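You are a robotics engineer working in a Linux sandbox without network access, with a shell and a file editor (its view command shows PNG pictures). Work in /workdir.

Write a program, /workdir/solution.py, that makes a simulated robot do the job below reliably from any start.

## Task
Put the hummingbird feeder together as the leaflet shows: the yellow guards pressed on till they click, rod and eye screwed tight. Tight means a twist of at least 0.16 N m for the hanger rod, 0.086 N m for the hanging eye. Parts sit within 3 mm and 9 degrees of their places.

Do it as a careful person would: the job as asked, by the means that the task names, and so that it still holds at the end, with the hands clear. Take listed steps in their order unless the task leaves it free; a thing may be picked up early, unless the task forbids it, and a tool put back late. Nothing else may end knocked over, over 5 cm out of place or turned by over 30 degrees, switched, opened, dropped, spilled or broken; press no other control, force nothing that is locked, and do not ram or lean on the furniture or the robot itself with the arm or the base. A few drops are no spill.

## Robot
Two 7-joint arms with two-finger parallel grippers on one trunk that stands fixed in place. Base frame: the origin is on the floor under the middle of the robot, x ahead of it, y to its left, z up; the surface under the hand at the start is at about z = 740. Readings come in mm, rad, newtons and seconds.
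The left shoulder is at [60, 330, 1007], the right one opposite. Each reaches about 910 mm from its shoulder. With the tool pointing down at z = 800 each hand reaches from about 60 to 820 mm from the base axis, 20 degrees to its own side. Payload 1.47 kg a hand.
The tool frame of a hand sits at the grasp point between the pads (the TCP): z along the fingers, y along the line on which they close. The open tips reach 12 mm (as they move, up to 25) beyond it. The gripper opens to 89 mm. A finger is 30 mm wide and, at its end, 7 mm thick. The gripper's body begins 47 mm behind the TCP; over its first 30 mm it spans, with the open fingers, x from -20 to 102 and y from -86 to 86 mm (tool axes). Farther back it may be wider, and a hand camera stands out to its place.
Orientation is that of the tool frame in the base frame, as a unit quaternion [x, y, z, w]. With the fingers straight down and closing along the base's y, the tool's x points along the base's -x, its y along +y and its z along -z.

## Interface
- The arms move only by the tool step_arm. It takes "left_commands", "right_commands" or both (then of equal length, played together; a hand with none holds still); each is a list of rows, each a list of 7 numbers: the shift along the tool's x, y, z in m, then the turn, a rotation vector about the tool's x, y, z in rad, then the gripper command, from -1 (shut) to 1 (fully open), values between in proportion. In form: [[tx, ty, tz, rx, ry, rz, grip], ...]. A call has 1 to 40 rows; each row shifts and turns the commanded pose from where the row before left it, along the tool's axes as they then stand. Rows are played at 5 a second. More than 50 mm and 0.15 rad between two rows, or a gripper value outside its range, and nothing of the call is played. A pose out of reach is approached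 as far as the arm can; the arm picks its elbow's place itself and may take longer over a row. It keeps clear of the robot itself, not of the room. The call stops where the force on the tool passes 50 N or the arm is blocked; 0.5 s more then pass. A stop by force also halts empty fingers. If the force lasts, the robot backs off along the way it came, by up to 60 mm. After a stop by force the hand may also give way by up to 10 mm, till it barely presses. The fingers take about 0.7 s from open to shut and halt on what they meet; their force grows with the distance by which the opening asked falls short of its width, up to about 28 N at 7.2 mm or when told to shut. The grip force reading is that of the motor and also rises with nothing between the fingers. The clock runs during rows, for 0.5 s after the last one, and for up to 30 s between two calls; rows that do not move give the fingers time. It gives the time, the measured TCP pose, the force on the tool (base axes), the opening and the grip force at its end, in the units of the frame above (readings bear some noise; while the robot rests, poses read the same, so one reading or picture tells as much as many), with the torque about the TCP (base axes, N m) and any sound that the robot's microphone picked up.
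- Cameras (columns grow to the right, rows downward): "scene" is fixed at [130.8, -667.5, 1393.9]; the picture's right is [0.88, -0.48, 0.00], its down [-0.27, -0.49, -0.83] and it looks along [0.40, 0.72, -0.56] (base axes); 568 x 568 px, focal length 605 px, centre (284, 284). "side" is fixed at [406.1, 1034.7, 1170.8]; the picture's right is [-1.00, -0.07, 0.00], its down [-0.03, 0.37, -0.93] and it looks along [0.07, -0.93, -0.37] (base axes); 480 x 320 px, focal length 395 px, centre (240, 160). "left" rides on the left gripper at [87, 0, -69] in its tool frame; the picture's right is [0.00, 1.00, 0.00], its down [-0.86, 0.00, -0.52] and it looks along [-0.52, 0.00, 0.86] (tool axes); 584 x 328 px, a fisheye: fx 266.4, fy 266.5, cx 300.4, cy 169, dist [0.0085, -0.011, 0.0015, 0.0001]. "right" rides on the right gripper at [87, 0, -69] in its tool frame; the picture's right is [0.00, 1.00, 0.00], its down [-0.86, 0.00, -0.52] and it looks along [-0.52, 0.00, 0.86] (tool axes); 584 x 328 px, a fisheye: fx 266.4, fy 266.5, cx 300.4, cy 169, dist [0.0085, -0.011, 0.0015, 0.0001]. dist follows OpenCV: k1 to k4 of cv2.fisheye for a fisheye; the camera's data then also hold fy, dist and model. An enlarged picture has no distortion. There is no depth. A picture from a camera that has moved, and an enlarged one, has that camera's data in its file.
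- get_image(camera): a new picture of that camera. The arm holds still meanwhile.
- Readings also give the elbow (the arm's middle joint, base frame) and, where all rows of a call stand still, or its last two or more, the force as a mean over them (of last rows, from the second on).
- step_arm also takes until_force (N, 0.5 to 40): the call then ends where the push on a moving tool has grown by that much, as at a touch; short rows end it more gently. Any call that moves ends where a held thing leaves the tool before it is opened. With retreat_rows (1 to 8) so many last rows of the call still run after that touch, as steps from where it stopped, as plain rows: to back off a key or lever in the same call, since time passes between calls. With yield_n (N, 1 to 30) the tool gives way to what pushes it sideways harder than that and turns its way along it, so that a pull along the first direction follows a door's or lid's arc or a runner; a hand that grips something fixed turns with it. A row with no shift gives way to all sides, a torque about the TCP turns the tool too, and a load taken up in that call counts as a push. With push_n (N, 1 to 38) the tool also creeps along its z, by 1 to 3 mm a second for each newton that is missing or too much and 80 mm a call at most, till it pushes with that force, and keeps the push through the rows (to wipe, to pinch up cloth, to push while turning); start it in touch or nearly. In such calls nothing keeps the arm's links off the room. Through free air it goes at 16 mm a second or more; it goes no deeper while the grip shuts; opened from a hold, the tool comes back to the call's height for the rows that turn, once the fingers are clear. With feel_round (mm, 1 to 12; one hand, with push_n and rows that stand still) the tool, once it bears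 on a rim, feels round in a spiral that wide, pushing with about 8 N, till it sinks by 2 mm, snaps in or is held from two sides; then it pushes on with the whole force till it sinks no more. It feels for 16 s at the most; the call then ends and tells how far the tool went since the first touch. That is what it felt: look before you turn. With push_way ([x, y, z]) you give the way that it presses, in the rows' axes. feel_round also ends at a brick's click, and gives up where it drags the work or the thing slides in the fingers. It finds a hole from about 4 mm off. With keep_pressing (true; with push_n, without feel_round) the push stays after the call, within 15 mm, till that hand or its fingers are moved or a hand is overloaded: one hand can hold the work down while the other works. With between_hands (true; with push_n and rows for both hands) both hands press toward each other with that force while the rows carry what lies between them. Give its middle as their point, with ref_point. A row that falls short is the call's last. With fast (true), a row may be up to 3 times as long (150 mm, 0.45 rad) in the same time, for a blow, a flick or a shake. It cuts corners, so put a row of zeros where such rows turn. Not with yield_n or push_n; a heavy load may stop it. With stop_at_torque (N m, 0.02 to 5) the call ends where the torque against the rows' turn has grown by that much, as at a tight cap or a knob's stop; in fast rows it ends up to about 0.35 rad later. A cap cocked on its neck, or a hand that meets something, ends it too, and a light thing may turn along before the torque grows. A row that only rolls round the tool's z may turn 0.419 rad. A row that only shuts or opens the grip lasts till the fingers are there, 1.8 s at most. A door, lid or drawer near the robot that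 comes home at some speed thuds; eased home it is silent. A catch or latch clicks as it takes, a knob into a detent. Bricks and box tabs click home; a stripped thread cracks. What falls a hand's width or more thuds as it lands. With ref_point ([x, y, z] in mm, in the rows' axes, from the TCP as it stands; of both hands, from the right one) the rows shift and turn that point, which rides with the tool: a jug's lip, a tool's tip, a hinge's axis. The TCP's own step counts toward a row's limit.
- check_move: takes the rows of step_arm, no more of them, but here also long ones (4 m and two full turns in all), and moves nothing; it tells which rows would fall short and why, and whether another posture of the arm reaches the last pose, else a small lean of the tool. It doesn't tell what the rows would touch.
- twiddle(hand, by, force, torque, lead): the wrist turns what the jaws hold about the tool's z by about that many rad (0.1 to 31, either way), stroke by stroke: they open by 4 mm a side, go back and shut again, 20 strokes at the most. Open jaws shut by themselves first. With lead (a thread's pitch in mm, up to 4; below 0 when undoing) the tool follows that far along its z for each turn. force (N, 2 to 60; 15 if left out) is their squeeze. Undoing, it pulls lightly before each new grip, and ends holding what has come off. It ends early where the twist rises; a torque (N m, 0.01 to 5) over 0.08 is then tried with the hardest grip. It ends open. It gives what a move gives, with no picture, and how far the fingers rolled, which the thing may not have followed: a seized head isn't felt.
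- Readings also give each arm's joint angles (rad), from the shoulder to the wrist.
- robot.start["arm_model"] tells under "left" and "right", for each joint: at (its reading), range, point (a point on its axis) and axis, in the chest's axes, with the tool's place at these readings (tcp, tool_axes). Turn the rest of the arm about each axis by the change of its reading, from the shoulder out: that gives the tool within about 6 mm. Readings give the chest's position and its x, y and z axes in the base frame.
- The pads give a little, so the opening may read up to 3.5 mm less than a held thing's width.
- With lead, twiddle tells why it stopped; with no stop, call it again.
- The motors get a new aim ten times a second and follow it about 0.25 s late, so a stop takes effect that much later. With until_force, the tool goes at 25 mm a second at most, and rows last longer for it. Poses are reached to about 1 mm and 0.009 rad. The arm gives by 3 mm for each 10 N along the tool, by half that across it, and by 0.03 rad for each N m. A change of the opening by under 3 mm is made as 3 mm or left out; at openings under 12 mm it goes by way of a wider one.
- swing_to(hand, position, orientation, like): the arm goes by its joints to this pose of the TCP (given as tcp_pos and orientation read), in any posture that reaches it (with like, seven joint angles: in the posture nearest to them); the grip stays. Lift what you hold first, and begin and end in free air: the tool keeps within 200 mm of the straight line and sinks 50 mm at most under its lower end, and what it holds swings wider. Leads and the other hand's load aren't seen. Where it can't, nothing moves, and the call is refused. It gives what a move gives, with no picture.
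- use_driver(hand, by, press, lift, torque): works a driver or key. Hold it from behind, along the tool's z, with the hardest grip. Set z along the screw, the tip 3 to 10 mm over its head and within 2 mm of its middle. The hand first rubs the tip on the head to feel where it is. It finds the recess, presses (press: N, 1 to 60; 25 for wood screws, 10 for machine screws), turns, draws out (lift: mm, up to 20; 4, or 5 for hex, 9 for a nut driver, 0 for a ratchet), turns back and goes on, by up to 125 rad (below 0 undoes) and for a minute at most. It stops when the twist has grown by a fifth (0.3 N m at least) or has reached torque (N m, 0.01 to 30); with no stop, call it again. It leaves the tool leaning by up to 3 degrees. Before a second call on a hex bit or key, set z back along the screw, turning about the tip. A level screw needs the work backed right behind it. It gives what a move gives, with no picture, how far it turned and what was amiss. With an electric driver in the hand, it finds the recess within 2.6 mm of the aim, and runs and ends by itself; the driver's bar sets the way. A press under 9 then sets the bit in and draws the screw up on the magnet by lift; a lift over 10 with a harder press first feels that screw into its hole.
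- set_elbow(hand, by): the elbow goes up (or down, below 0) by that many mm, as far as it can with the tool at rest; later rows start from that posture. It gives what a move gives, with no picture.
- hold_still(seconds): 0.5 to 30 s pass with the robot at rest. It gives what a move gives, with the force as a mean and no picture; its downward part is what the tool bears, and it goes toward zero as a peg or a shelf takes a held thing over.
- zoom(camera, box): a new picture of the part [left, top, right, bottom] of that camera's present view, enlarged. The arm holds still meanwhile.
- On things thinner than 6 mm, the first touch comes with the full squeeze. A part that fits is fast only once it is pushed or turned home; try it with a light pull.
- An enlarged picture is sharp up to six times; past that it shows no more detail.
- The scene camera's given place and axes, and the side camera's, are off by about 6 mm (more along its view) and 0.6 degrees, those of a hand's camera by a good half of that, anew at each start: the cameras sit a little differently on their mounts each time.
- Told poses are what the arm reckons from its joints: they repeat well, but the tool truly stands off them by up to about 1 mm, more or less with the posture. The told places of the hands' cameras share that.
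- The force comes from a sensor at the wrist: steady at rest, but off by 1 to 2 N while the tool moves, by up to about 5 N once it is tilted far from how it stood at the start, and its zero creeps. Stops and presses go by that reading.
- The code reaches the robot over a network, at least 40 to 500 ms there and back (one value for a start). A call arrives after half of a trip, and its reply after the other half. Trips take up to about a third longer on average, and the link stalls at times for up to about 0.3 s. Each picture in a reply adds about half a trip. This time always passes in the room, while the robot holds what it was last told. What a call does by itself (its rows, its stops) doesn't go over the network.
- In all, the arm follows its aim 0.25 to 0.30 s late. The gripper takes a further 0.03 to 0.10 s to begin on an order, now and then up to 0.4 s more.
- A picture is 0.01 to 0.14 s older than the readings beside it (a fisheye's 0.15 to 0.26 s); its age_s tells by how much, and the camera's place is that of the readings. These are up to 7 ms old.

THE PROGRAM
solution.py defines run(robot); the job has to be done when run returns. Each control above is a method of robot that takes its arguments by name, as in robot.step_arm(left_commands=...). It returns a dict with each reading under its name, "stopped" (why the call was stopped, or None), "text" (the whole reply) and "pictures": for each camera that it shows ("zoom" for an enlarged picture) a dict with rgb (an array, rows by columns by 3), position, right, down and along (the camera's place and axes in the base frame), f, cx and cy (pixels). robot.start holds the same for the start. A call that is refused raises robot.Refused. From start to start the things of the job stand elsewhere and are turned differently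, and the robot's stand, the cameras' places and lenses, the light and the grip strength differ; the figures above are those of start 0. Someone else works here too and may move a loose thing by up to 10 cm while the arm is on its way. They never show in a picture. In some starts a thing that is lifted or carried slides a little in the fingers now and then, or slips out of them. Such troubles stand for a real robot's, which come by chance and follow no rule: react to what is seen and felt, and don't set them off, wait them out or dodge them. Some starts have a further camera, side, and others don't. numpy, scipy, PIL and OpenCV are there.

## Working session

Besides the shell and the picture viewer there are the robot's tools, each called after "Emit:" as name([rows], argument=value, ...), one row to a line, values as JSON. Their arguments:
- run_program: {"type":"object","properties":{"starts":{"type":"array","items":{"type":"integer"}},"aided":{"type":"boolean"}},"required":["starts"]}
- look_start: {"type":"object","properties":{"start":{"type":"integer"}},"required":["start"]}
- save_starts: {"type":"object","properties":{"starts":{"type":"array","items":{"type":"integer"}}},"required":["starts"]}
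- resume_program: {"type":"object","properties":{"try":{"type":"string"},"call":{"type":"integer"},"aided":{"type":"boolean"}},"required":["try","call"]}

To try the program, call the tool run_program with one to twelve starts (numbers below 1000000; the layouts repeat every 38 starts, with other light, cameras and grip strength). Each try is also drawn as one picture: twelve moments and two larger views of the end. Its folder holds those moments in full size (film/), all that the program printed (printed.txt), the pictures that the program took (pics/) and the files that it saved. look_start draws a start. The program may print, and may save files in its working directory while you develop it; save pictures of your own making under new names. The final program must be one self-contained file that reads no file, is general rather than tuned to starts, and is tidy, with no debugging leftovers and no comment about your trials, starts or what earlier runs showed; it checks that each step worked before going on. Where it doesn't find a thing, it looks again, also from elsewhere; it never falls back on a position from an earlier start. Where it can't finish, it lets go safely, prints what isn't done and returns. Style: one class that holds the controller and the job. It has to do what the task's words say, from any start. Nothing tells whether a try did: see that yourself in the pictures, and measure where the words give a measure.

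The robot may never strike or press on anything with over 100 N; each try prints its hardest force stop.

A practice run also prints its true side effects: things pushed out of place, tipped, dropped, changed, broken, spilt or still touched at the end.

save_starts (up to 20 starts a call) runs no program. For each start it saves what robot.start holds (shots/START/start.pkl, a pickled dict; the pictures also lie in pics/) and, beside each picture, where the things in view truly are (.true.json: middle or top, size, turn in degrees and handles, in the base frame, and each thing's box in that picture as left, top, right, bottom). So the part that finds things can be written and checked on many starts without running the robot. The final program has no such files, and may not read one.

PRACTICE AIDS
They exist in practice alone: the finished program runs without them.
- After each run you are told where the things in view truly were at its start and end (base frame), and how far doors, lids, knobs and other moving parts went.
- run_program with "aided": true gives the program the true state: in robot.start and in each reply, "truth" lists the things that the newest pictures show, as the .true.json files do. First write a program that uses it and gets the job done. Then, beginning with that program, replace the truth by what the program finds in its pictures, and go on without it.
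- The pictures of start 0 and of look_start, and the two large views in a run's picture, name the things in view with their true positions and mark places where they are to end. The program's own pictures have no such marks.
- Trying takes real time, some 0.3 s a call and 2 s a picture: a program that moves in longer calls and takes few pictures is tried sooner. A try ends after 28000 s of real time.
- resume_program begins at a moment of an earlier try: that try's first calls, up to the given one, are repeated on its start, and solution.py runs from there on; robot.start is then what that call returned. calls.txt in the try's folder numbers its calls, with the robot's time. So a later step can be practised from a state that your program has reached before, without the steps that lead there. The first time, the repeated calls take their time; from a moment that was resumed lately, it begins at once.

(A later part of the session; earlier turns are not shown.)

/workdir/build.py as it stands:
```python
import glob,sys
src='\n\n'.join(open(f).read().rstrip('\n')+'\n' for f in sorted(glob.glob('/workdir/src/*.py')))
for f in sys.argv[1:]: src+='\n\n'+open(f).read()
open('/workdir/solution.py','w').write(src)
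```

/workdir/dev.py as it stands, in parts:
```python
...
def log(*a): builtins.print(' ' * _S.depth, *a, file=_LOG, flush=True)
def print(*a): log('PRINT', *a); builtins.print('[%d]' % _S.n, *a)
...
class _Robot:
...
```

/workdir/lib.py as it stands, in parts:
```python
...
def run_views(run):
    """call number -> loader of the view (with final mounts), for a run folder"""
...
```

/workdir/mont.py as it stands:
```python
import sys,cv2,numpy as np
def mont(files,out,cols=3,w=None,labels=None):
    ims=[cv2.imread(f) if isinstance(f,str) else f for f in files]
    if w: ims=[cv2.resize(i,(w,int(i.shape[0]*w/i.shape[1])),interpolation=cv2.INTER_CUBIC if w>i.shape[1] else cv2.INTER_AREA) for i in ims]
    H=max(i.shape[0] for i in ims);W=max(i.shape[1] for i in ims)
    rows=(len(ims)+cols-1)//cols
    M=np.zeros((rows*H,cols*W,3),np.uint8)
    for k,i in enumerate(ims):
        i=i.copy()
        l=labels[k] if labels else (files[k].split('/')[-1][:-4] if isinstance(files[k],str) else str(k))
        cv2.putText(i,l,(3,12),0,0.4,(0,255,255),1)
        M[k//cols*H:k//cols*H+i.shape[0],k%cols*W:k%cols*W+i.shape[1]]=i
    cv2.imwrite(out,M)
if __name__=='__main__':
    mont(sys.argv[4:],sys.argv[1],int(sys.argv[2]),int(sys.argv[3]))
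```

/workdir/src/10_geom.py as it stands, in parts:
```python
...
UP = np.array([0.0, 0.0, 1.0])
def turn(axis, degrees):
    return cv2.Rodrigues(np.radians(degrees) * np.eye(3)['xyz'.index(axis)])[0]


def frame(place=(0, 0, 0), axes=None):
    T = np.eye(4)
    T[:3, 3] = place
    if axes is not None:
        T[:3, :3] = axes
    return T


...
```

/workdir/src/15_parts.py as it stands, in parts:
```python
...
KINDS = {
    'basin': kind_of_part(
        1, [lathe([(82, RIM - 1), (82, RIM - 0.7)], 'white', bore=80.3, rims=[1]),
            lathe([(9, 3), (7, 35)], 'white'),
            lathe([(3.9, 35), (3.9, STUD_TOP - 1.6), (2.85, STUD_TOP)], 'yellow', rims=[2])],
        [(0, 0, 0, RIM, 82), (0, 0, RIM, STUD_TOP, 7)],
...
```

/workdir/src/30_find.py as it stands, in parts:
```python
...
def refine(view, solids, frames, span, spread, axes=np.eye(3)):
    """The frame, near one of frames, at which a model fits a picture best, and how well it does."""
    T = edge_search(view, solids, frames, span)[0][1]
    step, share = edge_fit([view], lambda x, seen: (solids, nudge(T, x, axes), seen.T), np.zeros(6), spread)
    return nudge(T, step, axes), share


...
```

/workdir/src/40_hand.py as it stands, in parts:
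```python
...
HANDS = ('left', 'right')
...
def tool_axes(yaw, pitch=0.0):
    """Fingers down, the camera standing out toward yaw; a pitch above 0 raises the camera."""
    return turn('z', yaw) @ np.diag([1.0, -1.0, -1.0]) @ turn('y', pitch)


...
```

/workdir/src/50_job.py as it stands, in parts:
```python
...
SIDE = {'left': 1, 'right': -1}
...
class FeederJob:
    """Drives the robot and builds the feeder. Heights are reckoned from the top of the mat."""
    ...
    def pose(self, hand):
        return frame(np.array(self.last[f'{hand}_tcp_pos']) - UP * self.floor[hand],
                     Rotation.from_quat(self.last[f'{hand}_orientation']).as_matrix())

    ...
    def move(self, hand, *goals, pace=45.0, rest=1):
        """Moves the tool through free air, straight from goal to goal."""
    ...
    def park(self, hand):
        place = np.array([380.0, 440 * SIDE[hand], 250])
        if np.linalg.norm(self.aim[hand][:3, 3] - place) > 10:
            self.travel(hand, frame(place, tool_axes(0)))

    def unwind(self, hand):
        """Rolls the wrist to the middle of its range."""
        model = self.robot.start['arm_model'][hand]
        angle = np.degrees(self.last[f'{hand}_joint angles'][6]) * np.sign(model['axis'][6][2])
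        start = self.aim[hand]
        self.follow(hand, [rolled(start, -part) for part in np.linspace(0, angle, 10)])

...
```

View /workdir/v/a.png

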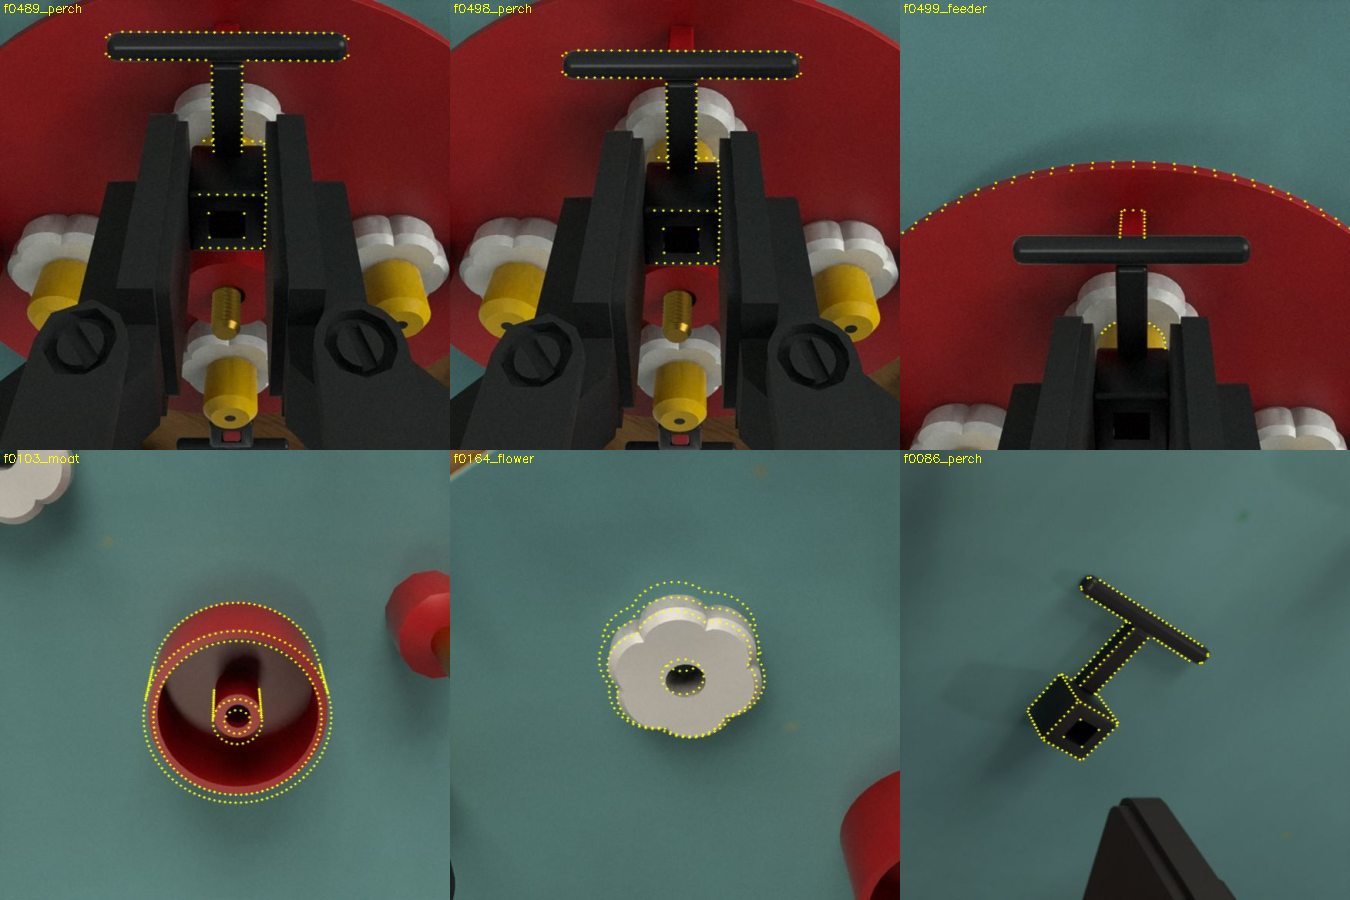

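```bash
cd /workdir && awk '$1+0>=95 && $1+0<=103 || /mount/' runs/015_start23/log.txt | sed -e 's/  */ /g' | cut -c1-260; grep -v "^ *[0-9]* [LR] t" runs/015_start23/log.txt | sed -n '1,/step 2 /p' | sed -e 's/  */ /g' | cut -c1-150 | head -48; python3 - <<'E'
import pickle,numpy as np
np.set_printoptions(precision=3,suppress=True)
for s in (0,23,1,32):
    st=pickle.load(open(f'/workdir/shots/{s}/start.pkl','rb'))
    for h in ('left','right'):
        p=st['pictures'][h]; print(s,h,{k:v for k,v in p.items() if k in('f','fy','cx','cy','dist')},p['rgb'].shape)
m=st['arm_model']['left']
for k in m: print(k,np.array(m[k]))
E
```

```text
 mount [(array([0., 0., 0.]), array([0., 0., 0.])), (array([0., 0., 0.]), array([0., 0., 0.]))] {'left': np.float64(746.3413601349979), 'right': 746.0}
 mount [(array([-3.84, 1.79, 2.02]), array([0.07, 0.11, 0.39])), (array([0., 0., 0.]), array([0., 0., 0.]))] {'left': np.float64(746.3413601349979), 'right': 746.0}
 95 L t158 n14 [378.7 440.5 248.8] e [-1.3 0.5 -1.2] y0 q12 F [-0.1 -0.3 0. ] Mz 0.0 w 88.9 
 96 R t160 n1 [ 380.1 -440.4 250.2] e [ 0.1 -0.4 0.2] y0 q-7 F [ 0.1 0.1 -0.5] Mz 0.0 w 0.0 
 97 R t163 n10 [ 574.4 -164.9 65.6] e [-0.4 -0.1 -0.8] y18 q-4 F [-0.4 0. -0.5] Mz 0.01 w 0.0 
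 98 R t164 n3 [ 574.7 -165.4 36.3] e [-0.1 -0.6 -0.1] y18 q-5 F [-0.2 -0.1 -0.1] Mz 0.01 w 0.0 
 99 R t168 n20 {'until_force': 3.0} [ 575. -164.9 24.2] e [ 0.2 -0.1 17.8] y18 q-5 F [-0.3 0. 0.4] Mz 0.01 w 0.0 stopped in row 11 (right hand): the force on the tool changed by as much as was asked
 100 R t169 n4 [ 574.8 -165.7 94.3] e [-0. -0.9 -0.1] y18 q-4 F [-0.1 0.2 -0.1] Mz 0.01 w 0.0 
 mount [(array([-3.84, 1.79, 2.02]), array([0.07, 0.11, 0.39])), (array([0., 0., 0.]), array([0., 0., 0.]))] {'left': np.float64(746.3413601349979), 'right': np.float64(745.8413601349979)}
 101 R t171 n1 [ 575. -165.7 94.5] e [ 0.2 -0.9 0.1] y18 q-4 F [-0.1 0.2 -0.1] Mz 0.01 w 88.9 
 102 R t176 n22 [ 638.6 -263.6 152.6] e [ 0.3 -0.6 -0.6] y-113 q109 F [-0.2 0.2 -0.3] Mz 0.02 w 88.9 
 103 fit moat [ 638.23 -258.05 -0. ] d [-0.07 4.98 -0. ] yaw -0.0 (+0.0) lean 0.0 share 0.29 moat [639.0, -262.0] y-72.0 t0 z[ 0. 24.]
 ==== step 1 look_round () call 2 cpu 1 real 7
 > survey
 > scan right
 11 identify ['moat', 'rod'] True -> moat [ 638.3 -263.04 -0. ] yaw -0 lean 0 q 0.33 moat [639.0, -262.0] y-72.0 t0 z[ 0. 24.]
 12 identify ['moat', 'rod'] True -> rod [ 580.84 -261.32 -0. ] yaw 0 lean 0 q 0.47 rod [580.0, -260.0] y0.0 t0 z[ 0. 129.]
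 13 identify ['basin'] True -> basin [696.33 17.95 -0.01] yaw 0 lean 0 q 0.40 basin [705.0, 30.0] y-90.0 t0 z[ 0. 68.]
 14 identify ['flower'] False -> flower [ 758.98 -417.96 3.14] yaw 4 lean 172 q 0.26 flower [760.0, -419.0] y95.0 t14 z[-6. 12.]
 15 identify ['flower'] True -> flower [ 665.7 -345.61 0. ] yaw 11 lean 0 q 0.35 flower [667.0, -347.0] y100.0 t0 z[ 0. 10.]
 16 identify ['perch', 'eye'] True -> perch [635.35 172.28 0. ] yaw -106 lean 0 q 0.57 perch [637.0, 175.0] y-106.0 t0 z[ 0. 15.]
 17 identify ['perch', 'eye'] True -> eye [578.79 99.09 10.61] yaw -29 lean 90 q 0.28 
 18 identify ['perch', 'eye'] False -> perch [463.67 82.44 0.23] yaw 8 lean 3 q 0.38 perch [476.0, 98.0] y4.0 t0 z[ 0. 15.]
 19 identify ['perch', 'eye'] True -> eye [ 493.3 -104.6 0.11] yaw 151 lean 0 q 0.02 
 20 identify ['perch', 'eye'] False -> perch [468.49 11.85 -0.05] yaw 89 lean 1 q 0.49 perch [467.0, 37.0] y88.0 t0 z[ 0. 15.]
 21 identify ['guard'] True -> guard [ 744.17 -351.93 0.11] yaw 0 lean 0 q 0.54 guard [748.0, -355.0] y177.0 t0 z[ 0. 14.]
 22 identify ['guard'] True -> guard [ 578.62 -365.42 0.11] yaw -0 lean 0 q 0.51 guard [577.0, -367.0] y-118.0 t0 z[ 0. 14.]
 23 identify ['guard'] True -> guard [548.87 9.55 0.11] yaw 0 lean 0 q 0.41 guard [550.0, 20.0] y94.0 t0 z[ 0. 14.]
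 24 identify ['guard'] True -> guard [535.08 -84.15 0.11] yaw 0 lean 0 q 0.47 guard [535.0, -77.0] y-175.0 t0 z[ 0. 14.]
 > scan left
 28 identify ['cover'] True -> cover [736.03 340.73 0.01] yaw 84 lean 0 q 0.56 cover [735.0, 342.0] y-7.0 t0 z[ 0. 23.]
 29 identify ['flower'] True -> flower [773.72 60.47 -0. ] yaw 12 lean 0 q 0.02 
 30 identify ['perch', 'eye'] True -> perch [642.92 184.97 0. ] yaw -106 lean 0 q 0.44 perch [637.0, 175.0] y-106.0 t0 z[ 0. 15.]
 31 identify ['perch', 'eye'] True -> eye [582.7 109.57 10.62] yaw -25 lean 90 q 0.57 
 32 identify ['perch', 'eye'] False -> perch [533.28 478.01 -5.97] yaw 10 lean 4 q 0.44 perch [547.0, 479.0] y10.0 t10 z[-6. 18.]
 > scan left
 36 identify ['perch', 'eye'] False -> perch [464.6 94.1 -0.43] yaw 5 lean 1 q 0.76 perch [476.0, 98.0] y4.0 t0 z[ 0. 15.]
 > scan right
 41 identify ['moat', 'rod'] True -> moat [676.93 243.25 0. ] yaw -0 lean 0 q 0.02 
 42 identify ['perch', 'eye'] True -> perch [632.95 177.35 0. ] yaw -106 lean 0 q 0.50 perch [637.0, 175.0] y-106.0 t0 z[ 0. 15.]
 > scan right
 46 identify ['moat', 'rod'] True -> moat [695.36 235.02 24.97] yaw 75 lean 90 q 0.03 
 47 identify ['flower'] True -> flower [ 849.82 -287.73 -0. ] yaw 48 lean 0 q 0.26 flower [853.0, -291.0] y-109.0 t0 z[ 0. 10.]
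 48 identify ['flower'] True -> flower [837.57 -0.05 9.4 ] yaw 23 lean 180 q 0.25 flower [844.0, 6.0] y108.0 t0 z[ 0. 10.]
 49 identify ['flower'] False -> flower [ 761.7 -418.34 3.07] yaw 1 lean 174 q 0.24 flower [760.0, -419.0] y95.0 t14 z[-6. 12.]
 50 identify ['perch', 'eye'] True -> perch [640.16 174.38 -0. ] yaw -106 lean 0 q 0.46 perch [637.0, 175.0] y-106.0 t0 z[ 0. 15.]
 51 identify ['perch', 'eye'] True -> eye [611.69 -16.81 0.11] yaw 0 lean 0 q 0.03 
 > scan left
 56 identify ['flower'] True -> flower [847.62 3.24 0. ] yaw 22 lean 0 q 0.44 flower [844.0, 6.0] y108.0 t0 z[ 0. 10.]
 57 identify ['flower'] True -> flower [760.68 68.87 0. ] yaw 24 lean 0 q 0.01 
 58 identify ['perch', 'eye'] True -> perch [641.62 184.71 0. ] yaw -106 lean 0 q 0.58 perch [637.0, 175.0] y-106.0 t0 z[ 0. 15.]
 > scan left
 > scan right
 > scan right
 69 identify ['flower'] True -> flower [ 846.09 -296.4 9.4 ] yaw 37 lean 180 q 0.23 flower [853.0, -291.0] y-109.0 t0 z[ 0. 10.]
 70 identify ['flower'] False -> flower [ 759.04 -421.71 -6.04] yaw 3 lean 6 q 0.47 flower [760.0, -419.0] y95.0 t14 z[-6. 12.]
 71 identify ['perch', 'eye'] True -> eye [ 580.73 -293.32 0.11] yaw 165 lean 0 q 0.05 
 > scan left
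 76 identify ['flower'] True -> flower [783.62 10.42 -0. ] yaw 48 lean 0 q 0.01 
 mat [ 453.31 -404.14] [873.93 467.64] 0.43545526266098017 missing ['flower'] strays [array([ 846.27, -297.16, 6. ]), array([ 569.58, -302.37, 6. ]), 
0 left {'f': 266.4, 'cx': 300.4, 'cy': 169.0, 'fy': 266.5, 'dist': array([ 0.009, -0.011,  0.002,  0.   ])} (328, 584, 3)
0 right {'f': 266.4, 'cx': 300.4, 'cy': 169.0, 'fy': 266.5, 'dist': array([ 0.009, -0.011,  0.002,  0.   ])} (328, 584, 3)
23 left {'f': 266.4, 'cx': 300.4, 'cy': 169.0, 'fy': 266.5, 'dist': array([ 0.009, -0.011,  0.002,  0.   ])} (328, 584, 3)
23 right {'f': 266.4, 'cx': 300.4, 'cy': 169.0, 'fy': 266.5, 'dist': array([ 0.009, -0.011,  0.002,  0.   ])} (328, 584, 3)
1 left {'f': 266.4, 'cx': 300.4, 'cy': 169.0, 'fy': 266.5, 'dist': array([ 0.009, -0.011,  0.002,  0.   ])} (328, 584, 3)
1 right {'f': 266.4, 'cx': 300.4, 'cy': 169.0, 'fy': 266.5, 'dist': array([ 0.009, -0.011,  0.002,  0.   ])} (328, 584, 3)
32 left {'f': 266.4, 'cx': 300.4, 'cy': 169.0, 'fy': 266.5, 'dist': array([ 0.009, -0.011,  0.002,  0.   ])} (328, 584, 3)
32 right {'f': 266.4, 'cx': 300.4, 'cy': 169.0, 'fy': 266.5, 'dist': array([ 0.009, -0.011,  0.002,  0.   ])} (328, 584, 3)
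at [ 1.813 -0.679 -1.414  1.839 -0.672  1.457 -2.609]
range [[-3.054  3.054]
 [-2.025  2.059]
 [-3.054  3.054]
 [-0.052  3.159]
 [-3.054  3.054]
 [-1.658  3.107]
 [-3.054  3.054]]
point [[ 60.  330.    0. ]
 [ 60.  330.    0. ]
 [104.1 508.6 228.1]
 [152.9 490.  233.2]
 [476.6 355.6 255.1]
 [476.6 355.6 255.1]
 [542.1 316.8 158.1]]
axis [[ 0.     0.    -1.   ]
 [ 0.971 -0.24   0.   ]
 [-0.15  -0.61  -0.778]
 [ 0.336  0.709 -0.62 ]
 [-0.857  0.504  0.112]
 [ 0.507  0.862 -0.002]
 [-0.     0.002  1.   ]]
slides [False False False False False False False]
tcp [542.1 316.5   8.4]
tool_axes [[-1.    -0.001 -0.   ]
 [-0.001  1.    -0.002]
 [ 0.    -0.002 -1.   ]]
```

```bash
cd /workdir && cat > t7.py <<'E'
from lib import *
np.set_printoptions(precision=2,suppress=True)
get=run_views('015_start23')
for n,k,p,yaw in ((11,'moat',(639,-262),0),(15,'flower',(667,-347),10),(103,'moat',(639,-262),0),(164,'flower',(667,-347),10),(227,'flower',(667,-347),10),(13,'basin',(705,30),0),(16,'perch',(640.5,187.5),-106)):
    v=get(n,'right'); T0=frame([*p,0],turn('z',yaw))
    T,sh=refine(v,KINDS[k].solids,[T0],20,(8,8,8,1e-5,1e-5,.1))
    c=v.T[:3,3]; print(n,k,T[:3,3],'share %.2f'%sh,'dist %.0f vs %.0f'%(np.linalg.norm(T[:3,3]-c),np.linalg.norm(T0[:3,3]-c)),'err in cam',(T[:3,3]-T0[:3,3])@v.T[:3,:3])
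E
python3 t7.py
```

```text
11 moat [ 640.16 -263.85  -11.27] share 0.98 dist 358 vs 347 err in cam [ 1.83 -1.21 11.27]
15 flower [ 667.94 -347.9    -7.46] share 0.79 dist 379 vs 372 err in cam [ 0.89 -0.97  7.46]
103 moat [ 638.14 -257.82   -0.39] share 0.30 dist 238 vs 236 err in cam [2.46 2.78 2.14]
164 flower [ 663.19 -348.22    2.24] share 0.39 dist 153 vs 157 err in cam [ 2.62 -1.44 -3.48]
227 flower [ 662.58 -349.54    4.01] share 0.47 dist 151 vs 157 err in cam [ 2.42 -1.77 -5.75]
13 basin [699.09  21.25  -3.4 ] share 0.48 dist 443 vs 448 err in cam [8.73 5.91 3.45]
16 perch [636.22 175.97  -1.18] share 0.51 dist 532 vs 540 err in cam [11.52  4.3   1.22]
```

```bash
cd /workdir && sed -i 's/\[T0\],20,(8,8,8/[shifted(T0,d*unit(T0[:3,3]-v.T[:3,3])) for d in range(-16,17,4)],20,(3,3,3/' t7.py && python3 t7.py
```

```text
11 moat [ 640.21 -263.87  -11.49] share 0.98 dist 358 vs 347 err in cam [ 1.86 -1.27 11.49]
15 flower [ 668.05 -348.02   -7.8 ] share 0.81 dist 380 vs 372 err in cam [ 1.01 -1.09  7.8 ]
103 moat [ 639.17 -255.26  -10.16] share 0.97 dist 248 vs 236 err in cam [ 2.55  0.07 11.92]
164 flower [ 667.34 -340.43   -8.71] share 0.81 dist 167 vs 157 err in cam [ 3.13  0.43 10.44]
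227 flower [ 667.75 -340.74   -8.88] share 0.80 dist 168 vs 157 err in cam [ 2.65  0.32 10.56]
13 basin [699.2   21.42  -3.55] share 0.47 dist 444 vs 448 err in cam [8.56 5.8  3.59]
16 perch [636.52 177.64  -2.69] share 0.50 dist 534 vs 540 err in cam [9.85 3.98 2.72]
```

```bash
cd /workdir
cat > /tmp/opt2.py <<'E'
def run(robot):
    import builtins
    r=_Robot(robot); j=_S.job=FeederJob(r)
    def q(tag,h): builtins.print(tag,h[0],np.round(j.last[h+'_joint angles'],2).tolist(),'el',np.round(j.last[h+'_elbow']).astype(int).tolist(),'miss %.0f'%np.linalg.norm(j.pose(h)[:3,3]-j.aim[h][:3,3]),'t%.0f'%j.last['time_s'])
    for h in HANDS: q('start',h); j.unwind(h); j.park(h)
    for h in HANDS:
        s=SIDE[h]; q('park',h); T=j.aim[h]
        try:
            j.last=r.swing_to(hand=h,position=(T[:3,3]+UP*j.floor[h]).tolist(),orientation=Rotation.from_matrix(T[:3,:3]).as_quat().tolist(),like=[0,.2,0,1.5,0,1.3,0]); log(j.last['text']); q('swung',h)
        except r.Refused as e: builtins.print('refused',e)
        for p,y in (((581,-100*s,180),-45*s),((340,200*s,180),0),((480,-170*s,180),0),((330,520*s,180),90*s),((720,300*s,180),0),((600,-100*s,180),90*s)):
            try: j.move(h,frame(p,tool_axes(y)))
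            except Setback as e: builtins.print(e)
            q(p,h)
        j.park(h); q('park',h)
E
python3 build.py dev.py /tmp/opt2.py
```

```text
(no output)
```

Emit:
run_program(starts=[32,0], aided=true)

```text
start 32: the program ran to its end; ended at 61 s after 20 calls; force stops 0; side effects: none; picture: runs/016_start32/film.png
truly, at the start (base frame, mm): feeder basin middle [735.0, 47.0, 780.0], turned -177.0 degrees; feeder cover middle [709.0, 308.0, 758.0], turned 6.0 degrees; port flower middle [587.0, -163.0, 751.0], turned -67.0 degrees; feeder perch middle [504.0, 472.0, 753.0], turned -26.0 degrees; port flower middle [851.0, -322.0, 751.0], turned -64.0 degrees; feeder perch middle [510.0, 320.0, 753.0], turned -151.0 degrees; port flower middle [544.0, -25.0, 751.0], turned -87.0 degrees; feeder perch middle [539.0, 148.0, 753.0], turned 177.0 degrees; port flower middle [636.0, -377.0, 751.0], turned -148.0 degrees; feeder perch middle [462.0, 211.0, 753.0], turned 91.0 degrees; ant moat middle [721.0, -394.0, 758.0], turned 156.0 degrees; bee guard middle [549.0, 73.0, 753.0], turned -156.0 degrees; bee guard middle [648.0, -230.0, 753.0], turned -16.0 degrees; bee guard middle [456.0, -47.0, 753.0], turned -179.0 degrees; bee guard middle [720.0, -301.0, 753.0], turned -99.0 degrees; hanger rod middle [572.0, -251.0, 810.0], turned 0.0 degrees
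truly, at the end (base frame, mm): feeder basin middle [735.0, 47.0, 780.0], turned -177.0 degrees; feeder cover middle [709.0, 308.0, 758.0], turned 6.0 degrees; port flower middle [587.0, -163.0, 751.0], turned -67.0 degrees; feeder perch middle [504.0, 472.0, 753.0], turned -26.0 degrees; port flower middle [851.0, -322.0, 751.0], turned -64.0 degrees; feeder perch middle [510.0, 320.0, 753.0], turned -151.0 degrees; port flower middle [544.0, -25.0, 751.0], turned -87.0 degrees; feeder perch middle [539.0, 148.0, 753.0], turned 177.0 degrees; port flower middle [636.0, -377.0, 751.0], turned -148.0 degrees; feeder perch middle [462.0, 211.0, 753.0], turned 91.0 degrees; ant moat middle [721.0, -394.0, 758.0], turned 156.0 degrees; bee guard middle [549.0, 73.0, 753.0], turned -156.0 degrees; bee guard middle [648.0, -230.0, 753.0], turned -16.0 degrees; bee guard middle [456.0, -47.0, 753.0], turned -179.0 degrees; bee guard middle [720.0, -301.0, 753.0], turned -99.0 degrees; hanger rod middle [572.0, -251.0, 810.0], turned 0.0 degrees
start l [1.81, -0.68, -1.41, 1.84, -0.67, 1.46, -2.61] el [153, 490, 1240] miss 0 t0
start r [-0.46, 0.14, -0.25, 1.56, 0.04, 1.45, 2.43] el [135, -382, 1290] miss 0 t5
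park l [1.91, 0.66, -2.42, 2.38, 0.44, 1.31, -0.74] el [43, 177, 1262] miss 0 t10
swung l [0.4, -0.59, -0.6, 2.39, -0.34, 1.27, -0.02] el [-45, 407, 1275] miss 1 t13
(581, -100, 180) l [0.79, 0.82, -0.2, 0.97, 0.15, 1.36, -0.16] el [243, 159, 1168] miss 1 t16
(340, 200, 180) l [0.78, -0.55, -0.33, 2.64, -0.2, 1.03, 0.61] el [-6, 420, 1283] miss 1 t19
(480, -170, 180) l [0.97, 0.7, -0.15, 1.18, 0.1, 1.28, 0.82] el [196, 147, 1198] miss 1 t22
(330, 520, 180) l [0.22, -0.62, -0.77, 2.57, -0.47, 1.09, 1.36] el [-67, 397, 1268] miss 1 t26
(720, 300, 180) l [0.36, 0.79, -0.55, 1.11, 0.39, 1.34, -0.14] el [294, 271, 1181] miss 1 t29
(600, -100, 180) l [0.94, 1.01, -0.7, 0.76, 0.58, 1.51, 2.05] el [246, 132, 1129] miss 1 t32
park l [0.94, -0.94, -0.92, 2.35, -0.7, 1.5, 0.33] el [-35, 530, 1206] miss 1 t36
park r [-0.38, -0.47, 0.04, 2.4, 0.02, 1.21, -0.35] el [-19, -297, 1292] miss 0 t36
swung r [0.4, -0.58, -0.6, 2.39, -0.33, 1.27, -0.02] el [-44, -406, 1275] miss 1 t38
(581, 100, 180) r [0.79, 0.82, -0.19, 0.97, 0.14, 1.37, -0.16] el [243, -160, 1168] miss 0 t41
(340, -200, 180) r [0.78, -0.55, -0.32, 2.64, -0.2, 1.03, 0.6] el [-7, -419, 1283] miss 1 t44
(480, 170, 180) r [0.97, 0.7, -0.16, 1.18, 0.1, 1.27, 0.82] el [195, -147, 1199] miss 1 t46
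(330, -520, 180) r [0.23, -0.61, -0.78, 2.56, -0.48, 1.09, 1.36] el [-66, -398, 1268] miss 1 t51
(720, -300, 180) r [0.37, 0.8, -0.56, 1.1, 0.4, 1.35, -0.14] el [295, -270, 1180] miss 1 t54
(600, 100, 180) r [0.95, 1.02, -0.73, 0.75, 0.6, 1.52, 2.05] el [246, -131, 1127] miss 1 t57
park r [0.94, -0.94, -0.92, 2.34, -0.7, 1.51, 0.33] el [-35, -530, 1206] miss 1 t61

start 0: the program ran to its end; ended at 59 s after 20 calls; force stops 0; side effects: none; picture: runs/016_start0/film.png
truly, at the start (base frame, mm): feeder basin middle [615.0, 76.0, 780.0], turned 96.0 degrees; feeder cover middle [636.0, 305.0, 758.0], turned 159.0 degrees; port flower middle [520.0, -67.0, 751.0], turned -20.0 degrees; feeder perch middle [467.0, 519.0, 753.0], turned 20.0 degrees; port flower middle [647.0, -190.0, 751.0], turned -33.0 degrees; feeder perch middle [460.0, 151.0, 753.0], turned -132.0 degrees; port flower middle [745.0, 6.0, 751.0], turned -46.0 degrees; feeder perch middle [460.0, 349.0, 753.0], turned -88.0 degrees; port flower middle [667.0, -330.0, 751.0], turned -156.0 degrees; feeder perch middle [598.0, 468.0, 753.0], turned 142.0 degrees; ant moat middle [455.0, -222.0, 758.0], turned -100.0 degrees; bee guard middle [783.0, 145.0, 753.0], turned 19.0 degrees; bee guard middle [435.0, 10.0, 753.0], turned -48.0 degrees; bee guard middle [654.0, -71.0, 753.0], turned 92.0 degrees; bee guard middle [767.0, -188.0, 753.0], turned 157.0 degrees; hanger rod middle [530.0, -210.0, 810.0], turned 0.0 degrees
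truly, at the end (base frame, mm): feeder basin middle [615.0, 76.0, 780.0], turned 96.0 degrees; feeder cover middle [636.0, 305.0, 758.0], turned 159.0 degrees; port flower middle [520.0, -67.0, 751.0], turned -20.0 degrees; feeder perch middle [467.0, 519.0, 753.0], turned 20.0 degrees; port flower middle [647.0, -190.0, 751.0], turned -33.0 degrees; feeder perch middle [460.0, 151.0, 753.0], turned -132.0 degrees; port flower middle [745.0, 6.0, 751.0], turned -46.0 degrees; feeder perch middle [460.0, 349.0, 753.0], turned -88.0 degrees; port flower middle [667.0, -330.0, 751.0], turned -156.0 degrees; feeder perch middle [598.0, 468.0, 753.0], turned 142.0 degrees; ant moat middle [455.0, -222.0, 758.0], turned -100.0 degrees; bee guard middle [783.0, 145.0, 753.0], turned 19.0 degrees; bee guard middle [435.0, 10.0, 753.0], turned -48.0 degrees; bee guard middle [654.0, -71.0, 753.0], turned 92.0 degrees; bee guard middle [767.0, -188.0, 753.0], turned 157.0 degrees; hanger rod middle [530.0, -210.0, 810.0], turned 0.0 degrees
start l [0.88, -0.6, -0.5, 2.25, -0.28, 1.43, -2.64] el [0, 443, 1276] miss 0 t0
start r [0.66, -0.12, 0.06, 1.87, 0.01, 1.39, -2.42] el [71, -317, 1304] miss 0 t5
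park l [0.04, -0.5, -0.32, 2.4, -0.16, 1.22, -0.18] el [-35, 351, 1288] miss 0 t10
swung l [0.4, -0.58, -0.6, 2.39, -0.33, 1.27, -0.02] el [-44, 406, 1275] miss 0 t11
(581, -100, 180) l [0.79, 0.82, -0.2, 0.98, 0.14, 1.36, -0.16] el [242, 160, 1170] miss 1 t15
(340, 200, 180) l [0.77, -0.55, -0.32, 2.64, -0.19, 1.03, 0.6] el [-8, 419, 1283] miss 1 t18
(480, -170, 180) l [0.96, 0.7, -0.15, 1.18, 0.1, 1.28, 0.82] el [196, 147, 1199] miss 1 t20
(330, 520, 180) l [0.22, -0.61, -0.77, 2.56, -0.46, 1.09, 1.35] el [-65, 395, 1269] miss 1 t24
(720, 300, 180) l [0.36, 0.79, -0.55, 1.1, 0.39, 1.34, -0.14] el [295, 271, 1181] miss 0 t28
(600, -100, 180) l [0.95, 1.0, -0.71, 0.78, 0.58, 1.5, 2.05] el [244, 131, 1131] miss 1 t31
park l [0.94, -0.94, -0.92, 2.35, -0.7, 1.51, 0.33] el [-35, 530, 1206] miss 1 t35
park r [0.07, -0.5, -0.34, 2.4, -0.17, 1.22, -0.18] el [-36, -354, 1288] miss 1 t35
swung r [0.4, -0.58, -0.61, 2.39, -0.34, 1.27, -0.02] el [-44, -407, 1275] miss 0 t36
(581, 100, 180) r [0.79, 0.82, -0.19, 0.97, 0.14, 1.36, -0.16] el [243, -160, 1169] miss 1 t39
(340, -200, 180) r [0.78, -0.55, -0.32, 2.65, -0.2, 1.02, 0.6] el [-7, -420, 1283] miss 0 t42
(480, 170, 180) r [0.97, 0.69, -0.15, 1.18, 0.1, 1.27, 0.82] el [195, -148, 1200] miss 1 t45
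(330, -520, 180) r [0.24, -0.61, -0.78, 2.56, -0.47, 1.1, 1.36] el [-66, -398, 1268] miss 1 t49
(720, -300, 180) r [0.36, 0.79, -0.56, 1.1, 0.4, 1.34, -0.14] el [294, -270, 1181] miss 1 t52
(600, 100, 180) r [0.95, 1.01, -0.71, 0.77, 0.58, 1.51, 2.05] el [245, -132, 1129] miss 1 t55
park r [0.94, -0.94, -0.92, 2.35, -0.7, 1.5, 0.33] el [-35, -530, 1206] miss 1 t59
```

```bash
cd /workdir && ls && wc -l src/*.py
```

```text
__pycache__
base.py
build.py
dbg.py
dev.py
e1.py
e2.py
e3.py
e4.py
e5.py
ed.py
exp.py
lib.py
mR.pkl
mR2.pkl
m_left.pkl
m_right.pkl
mk.sh
mock.py
mont.py
pics
runs
shapefit.py
shots
solution.py
src
src_old
start0
t1.py
t2.py
t3.py
t4.py
t5.py
t6.py
t7.py
truths.py
v
    9 src/00_head.py
  197 src/10_geom.py
   96 src/15_parts.py
  159 src/20_cam.py
   97 src/30_find.py
  134 src/40_hand.py
  934 src/50_job.py
 1626 total
```

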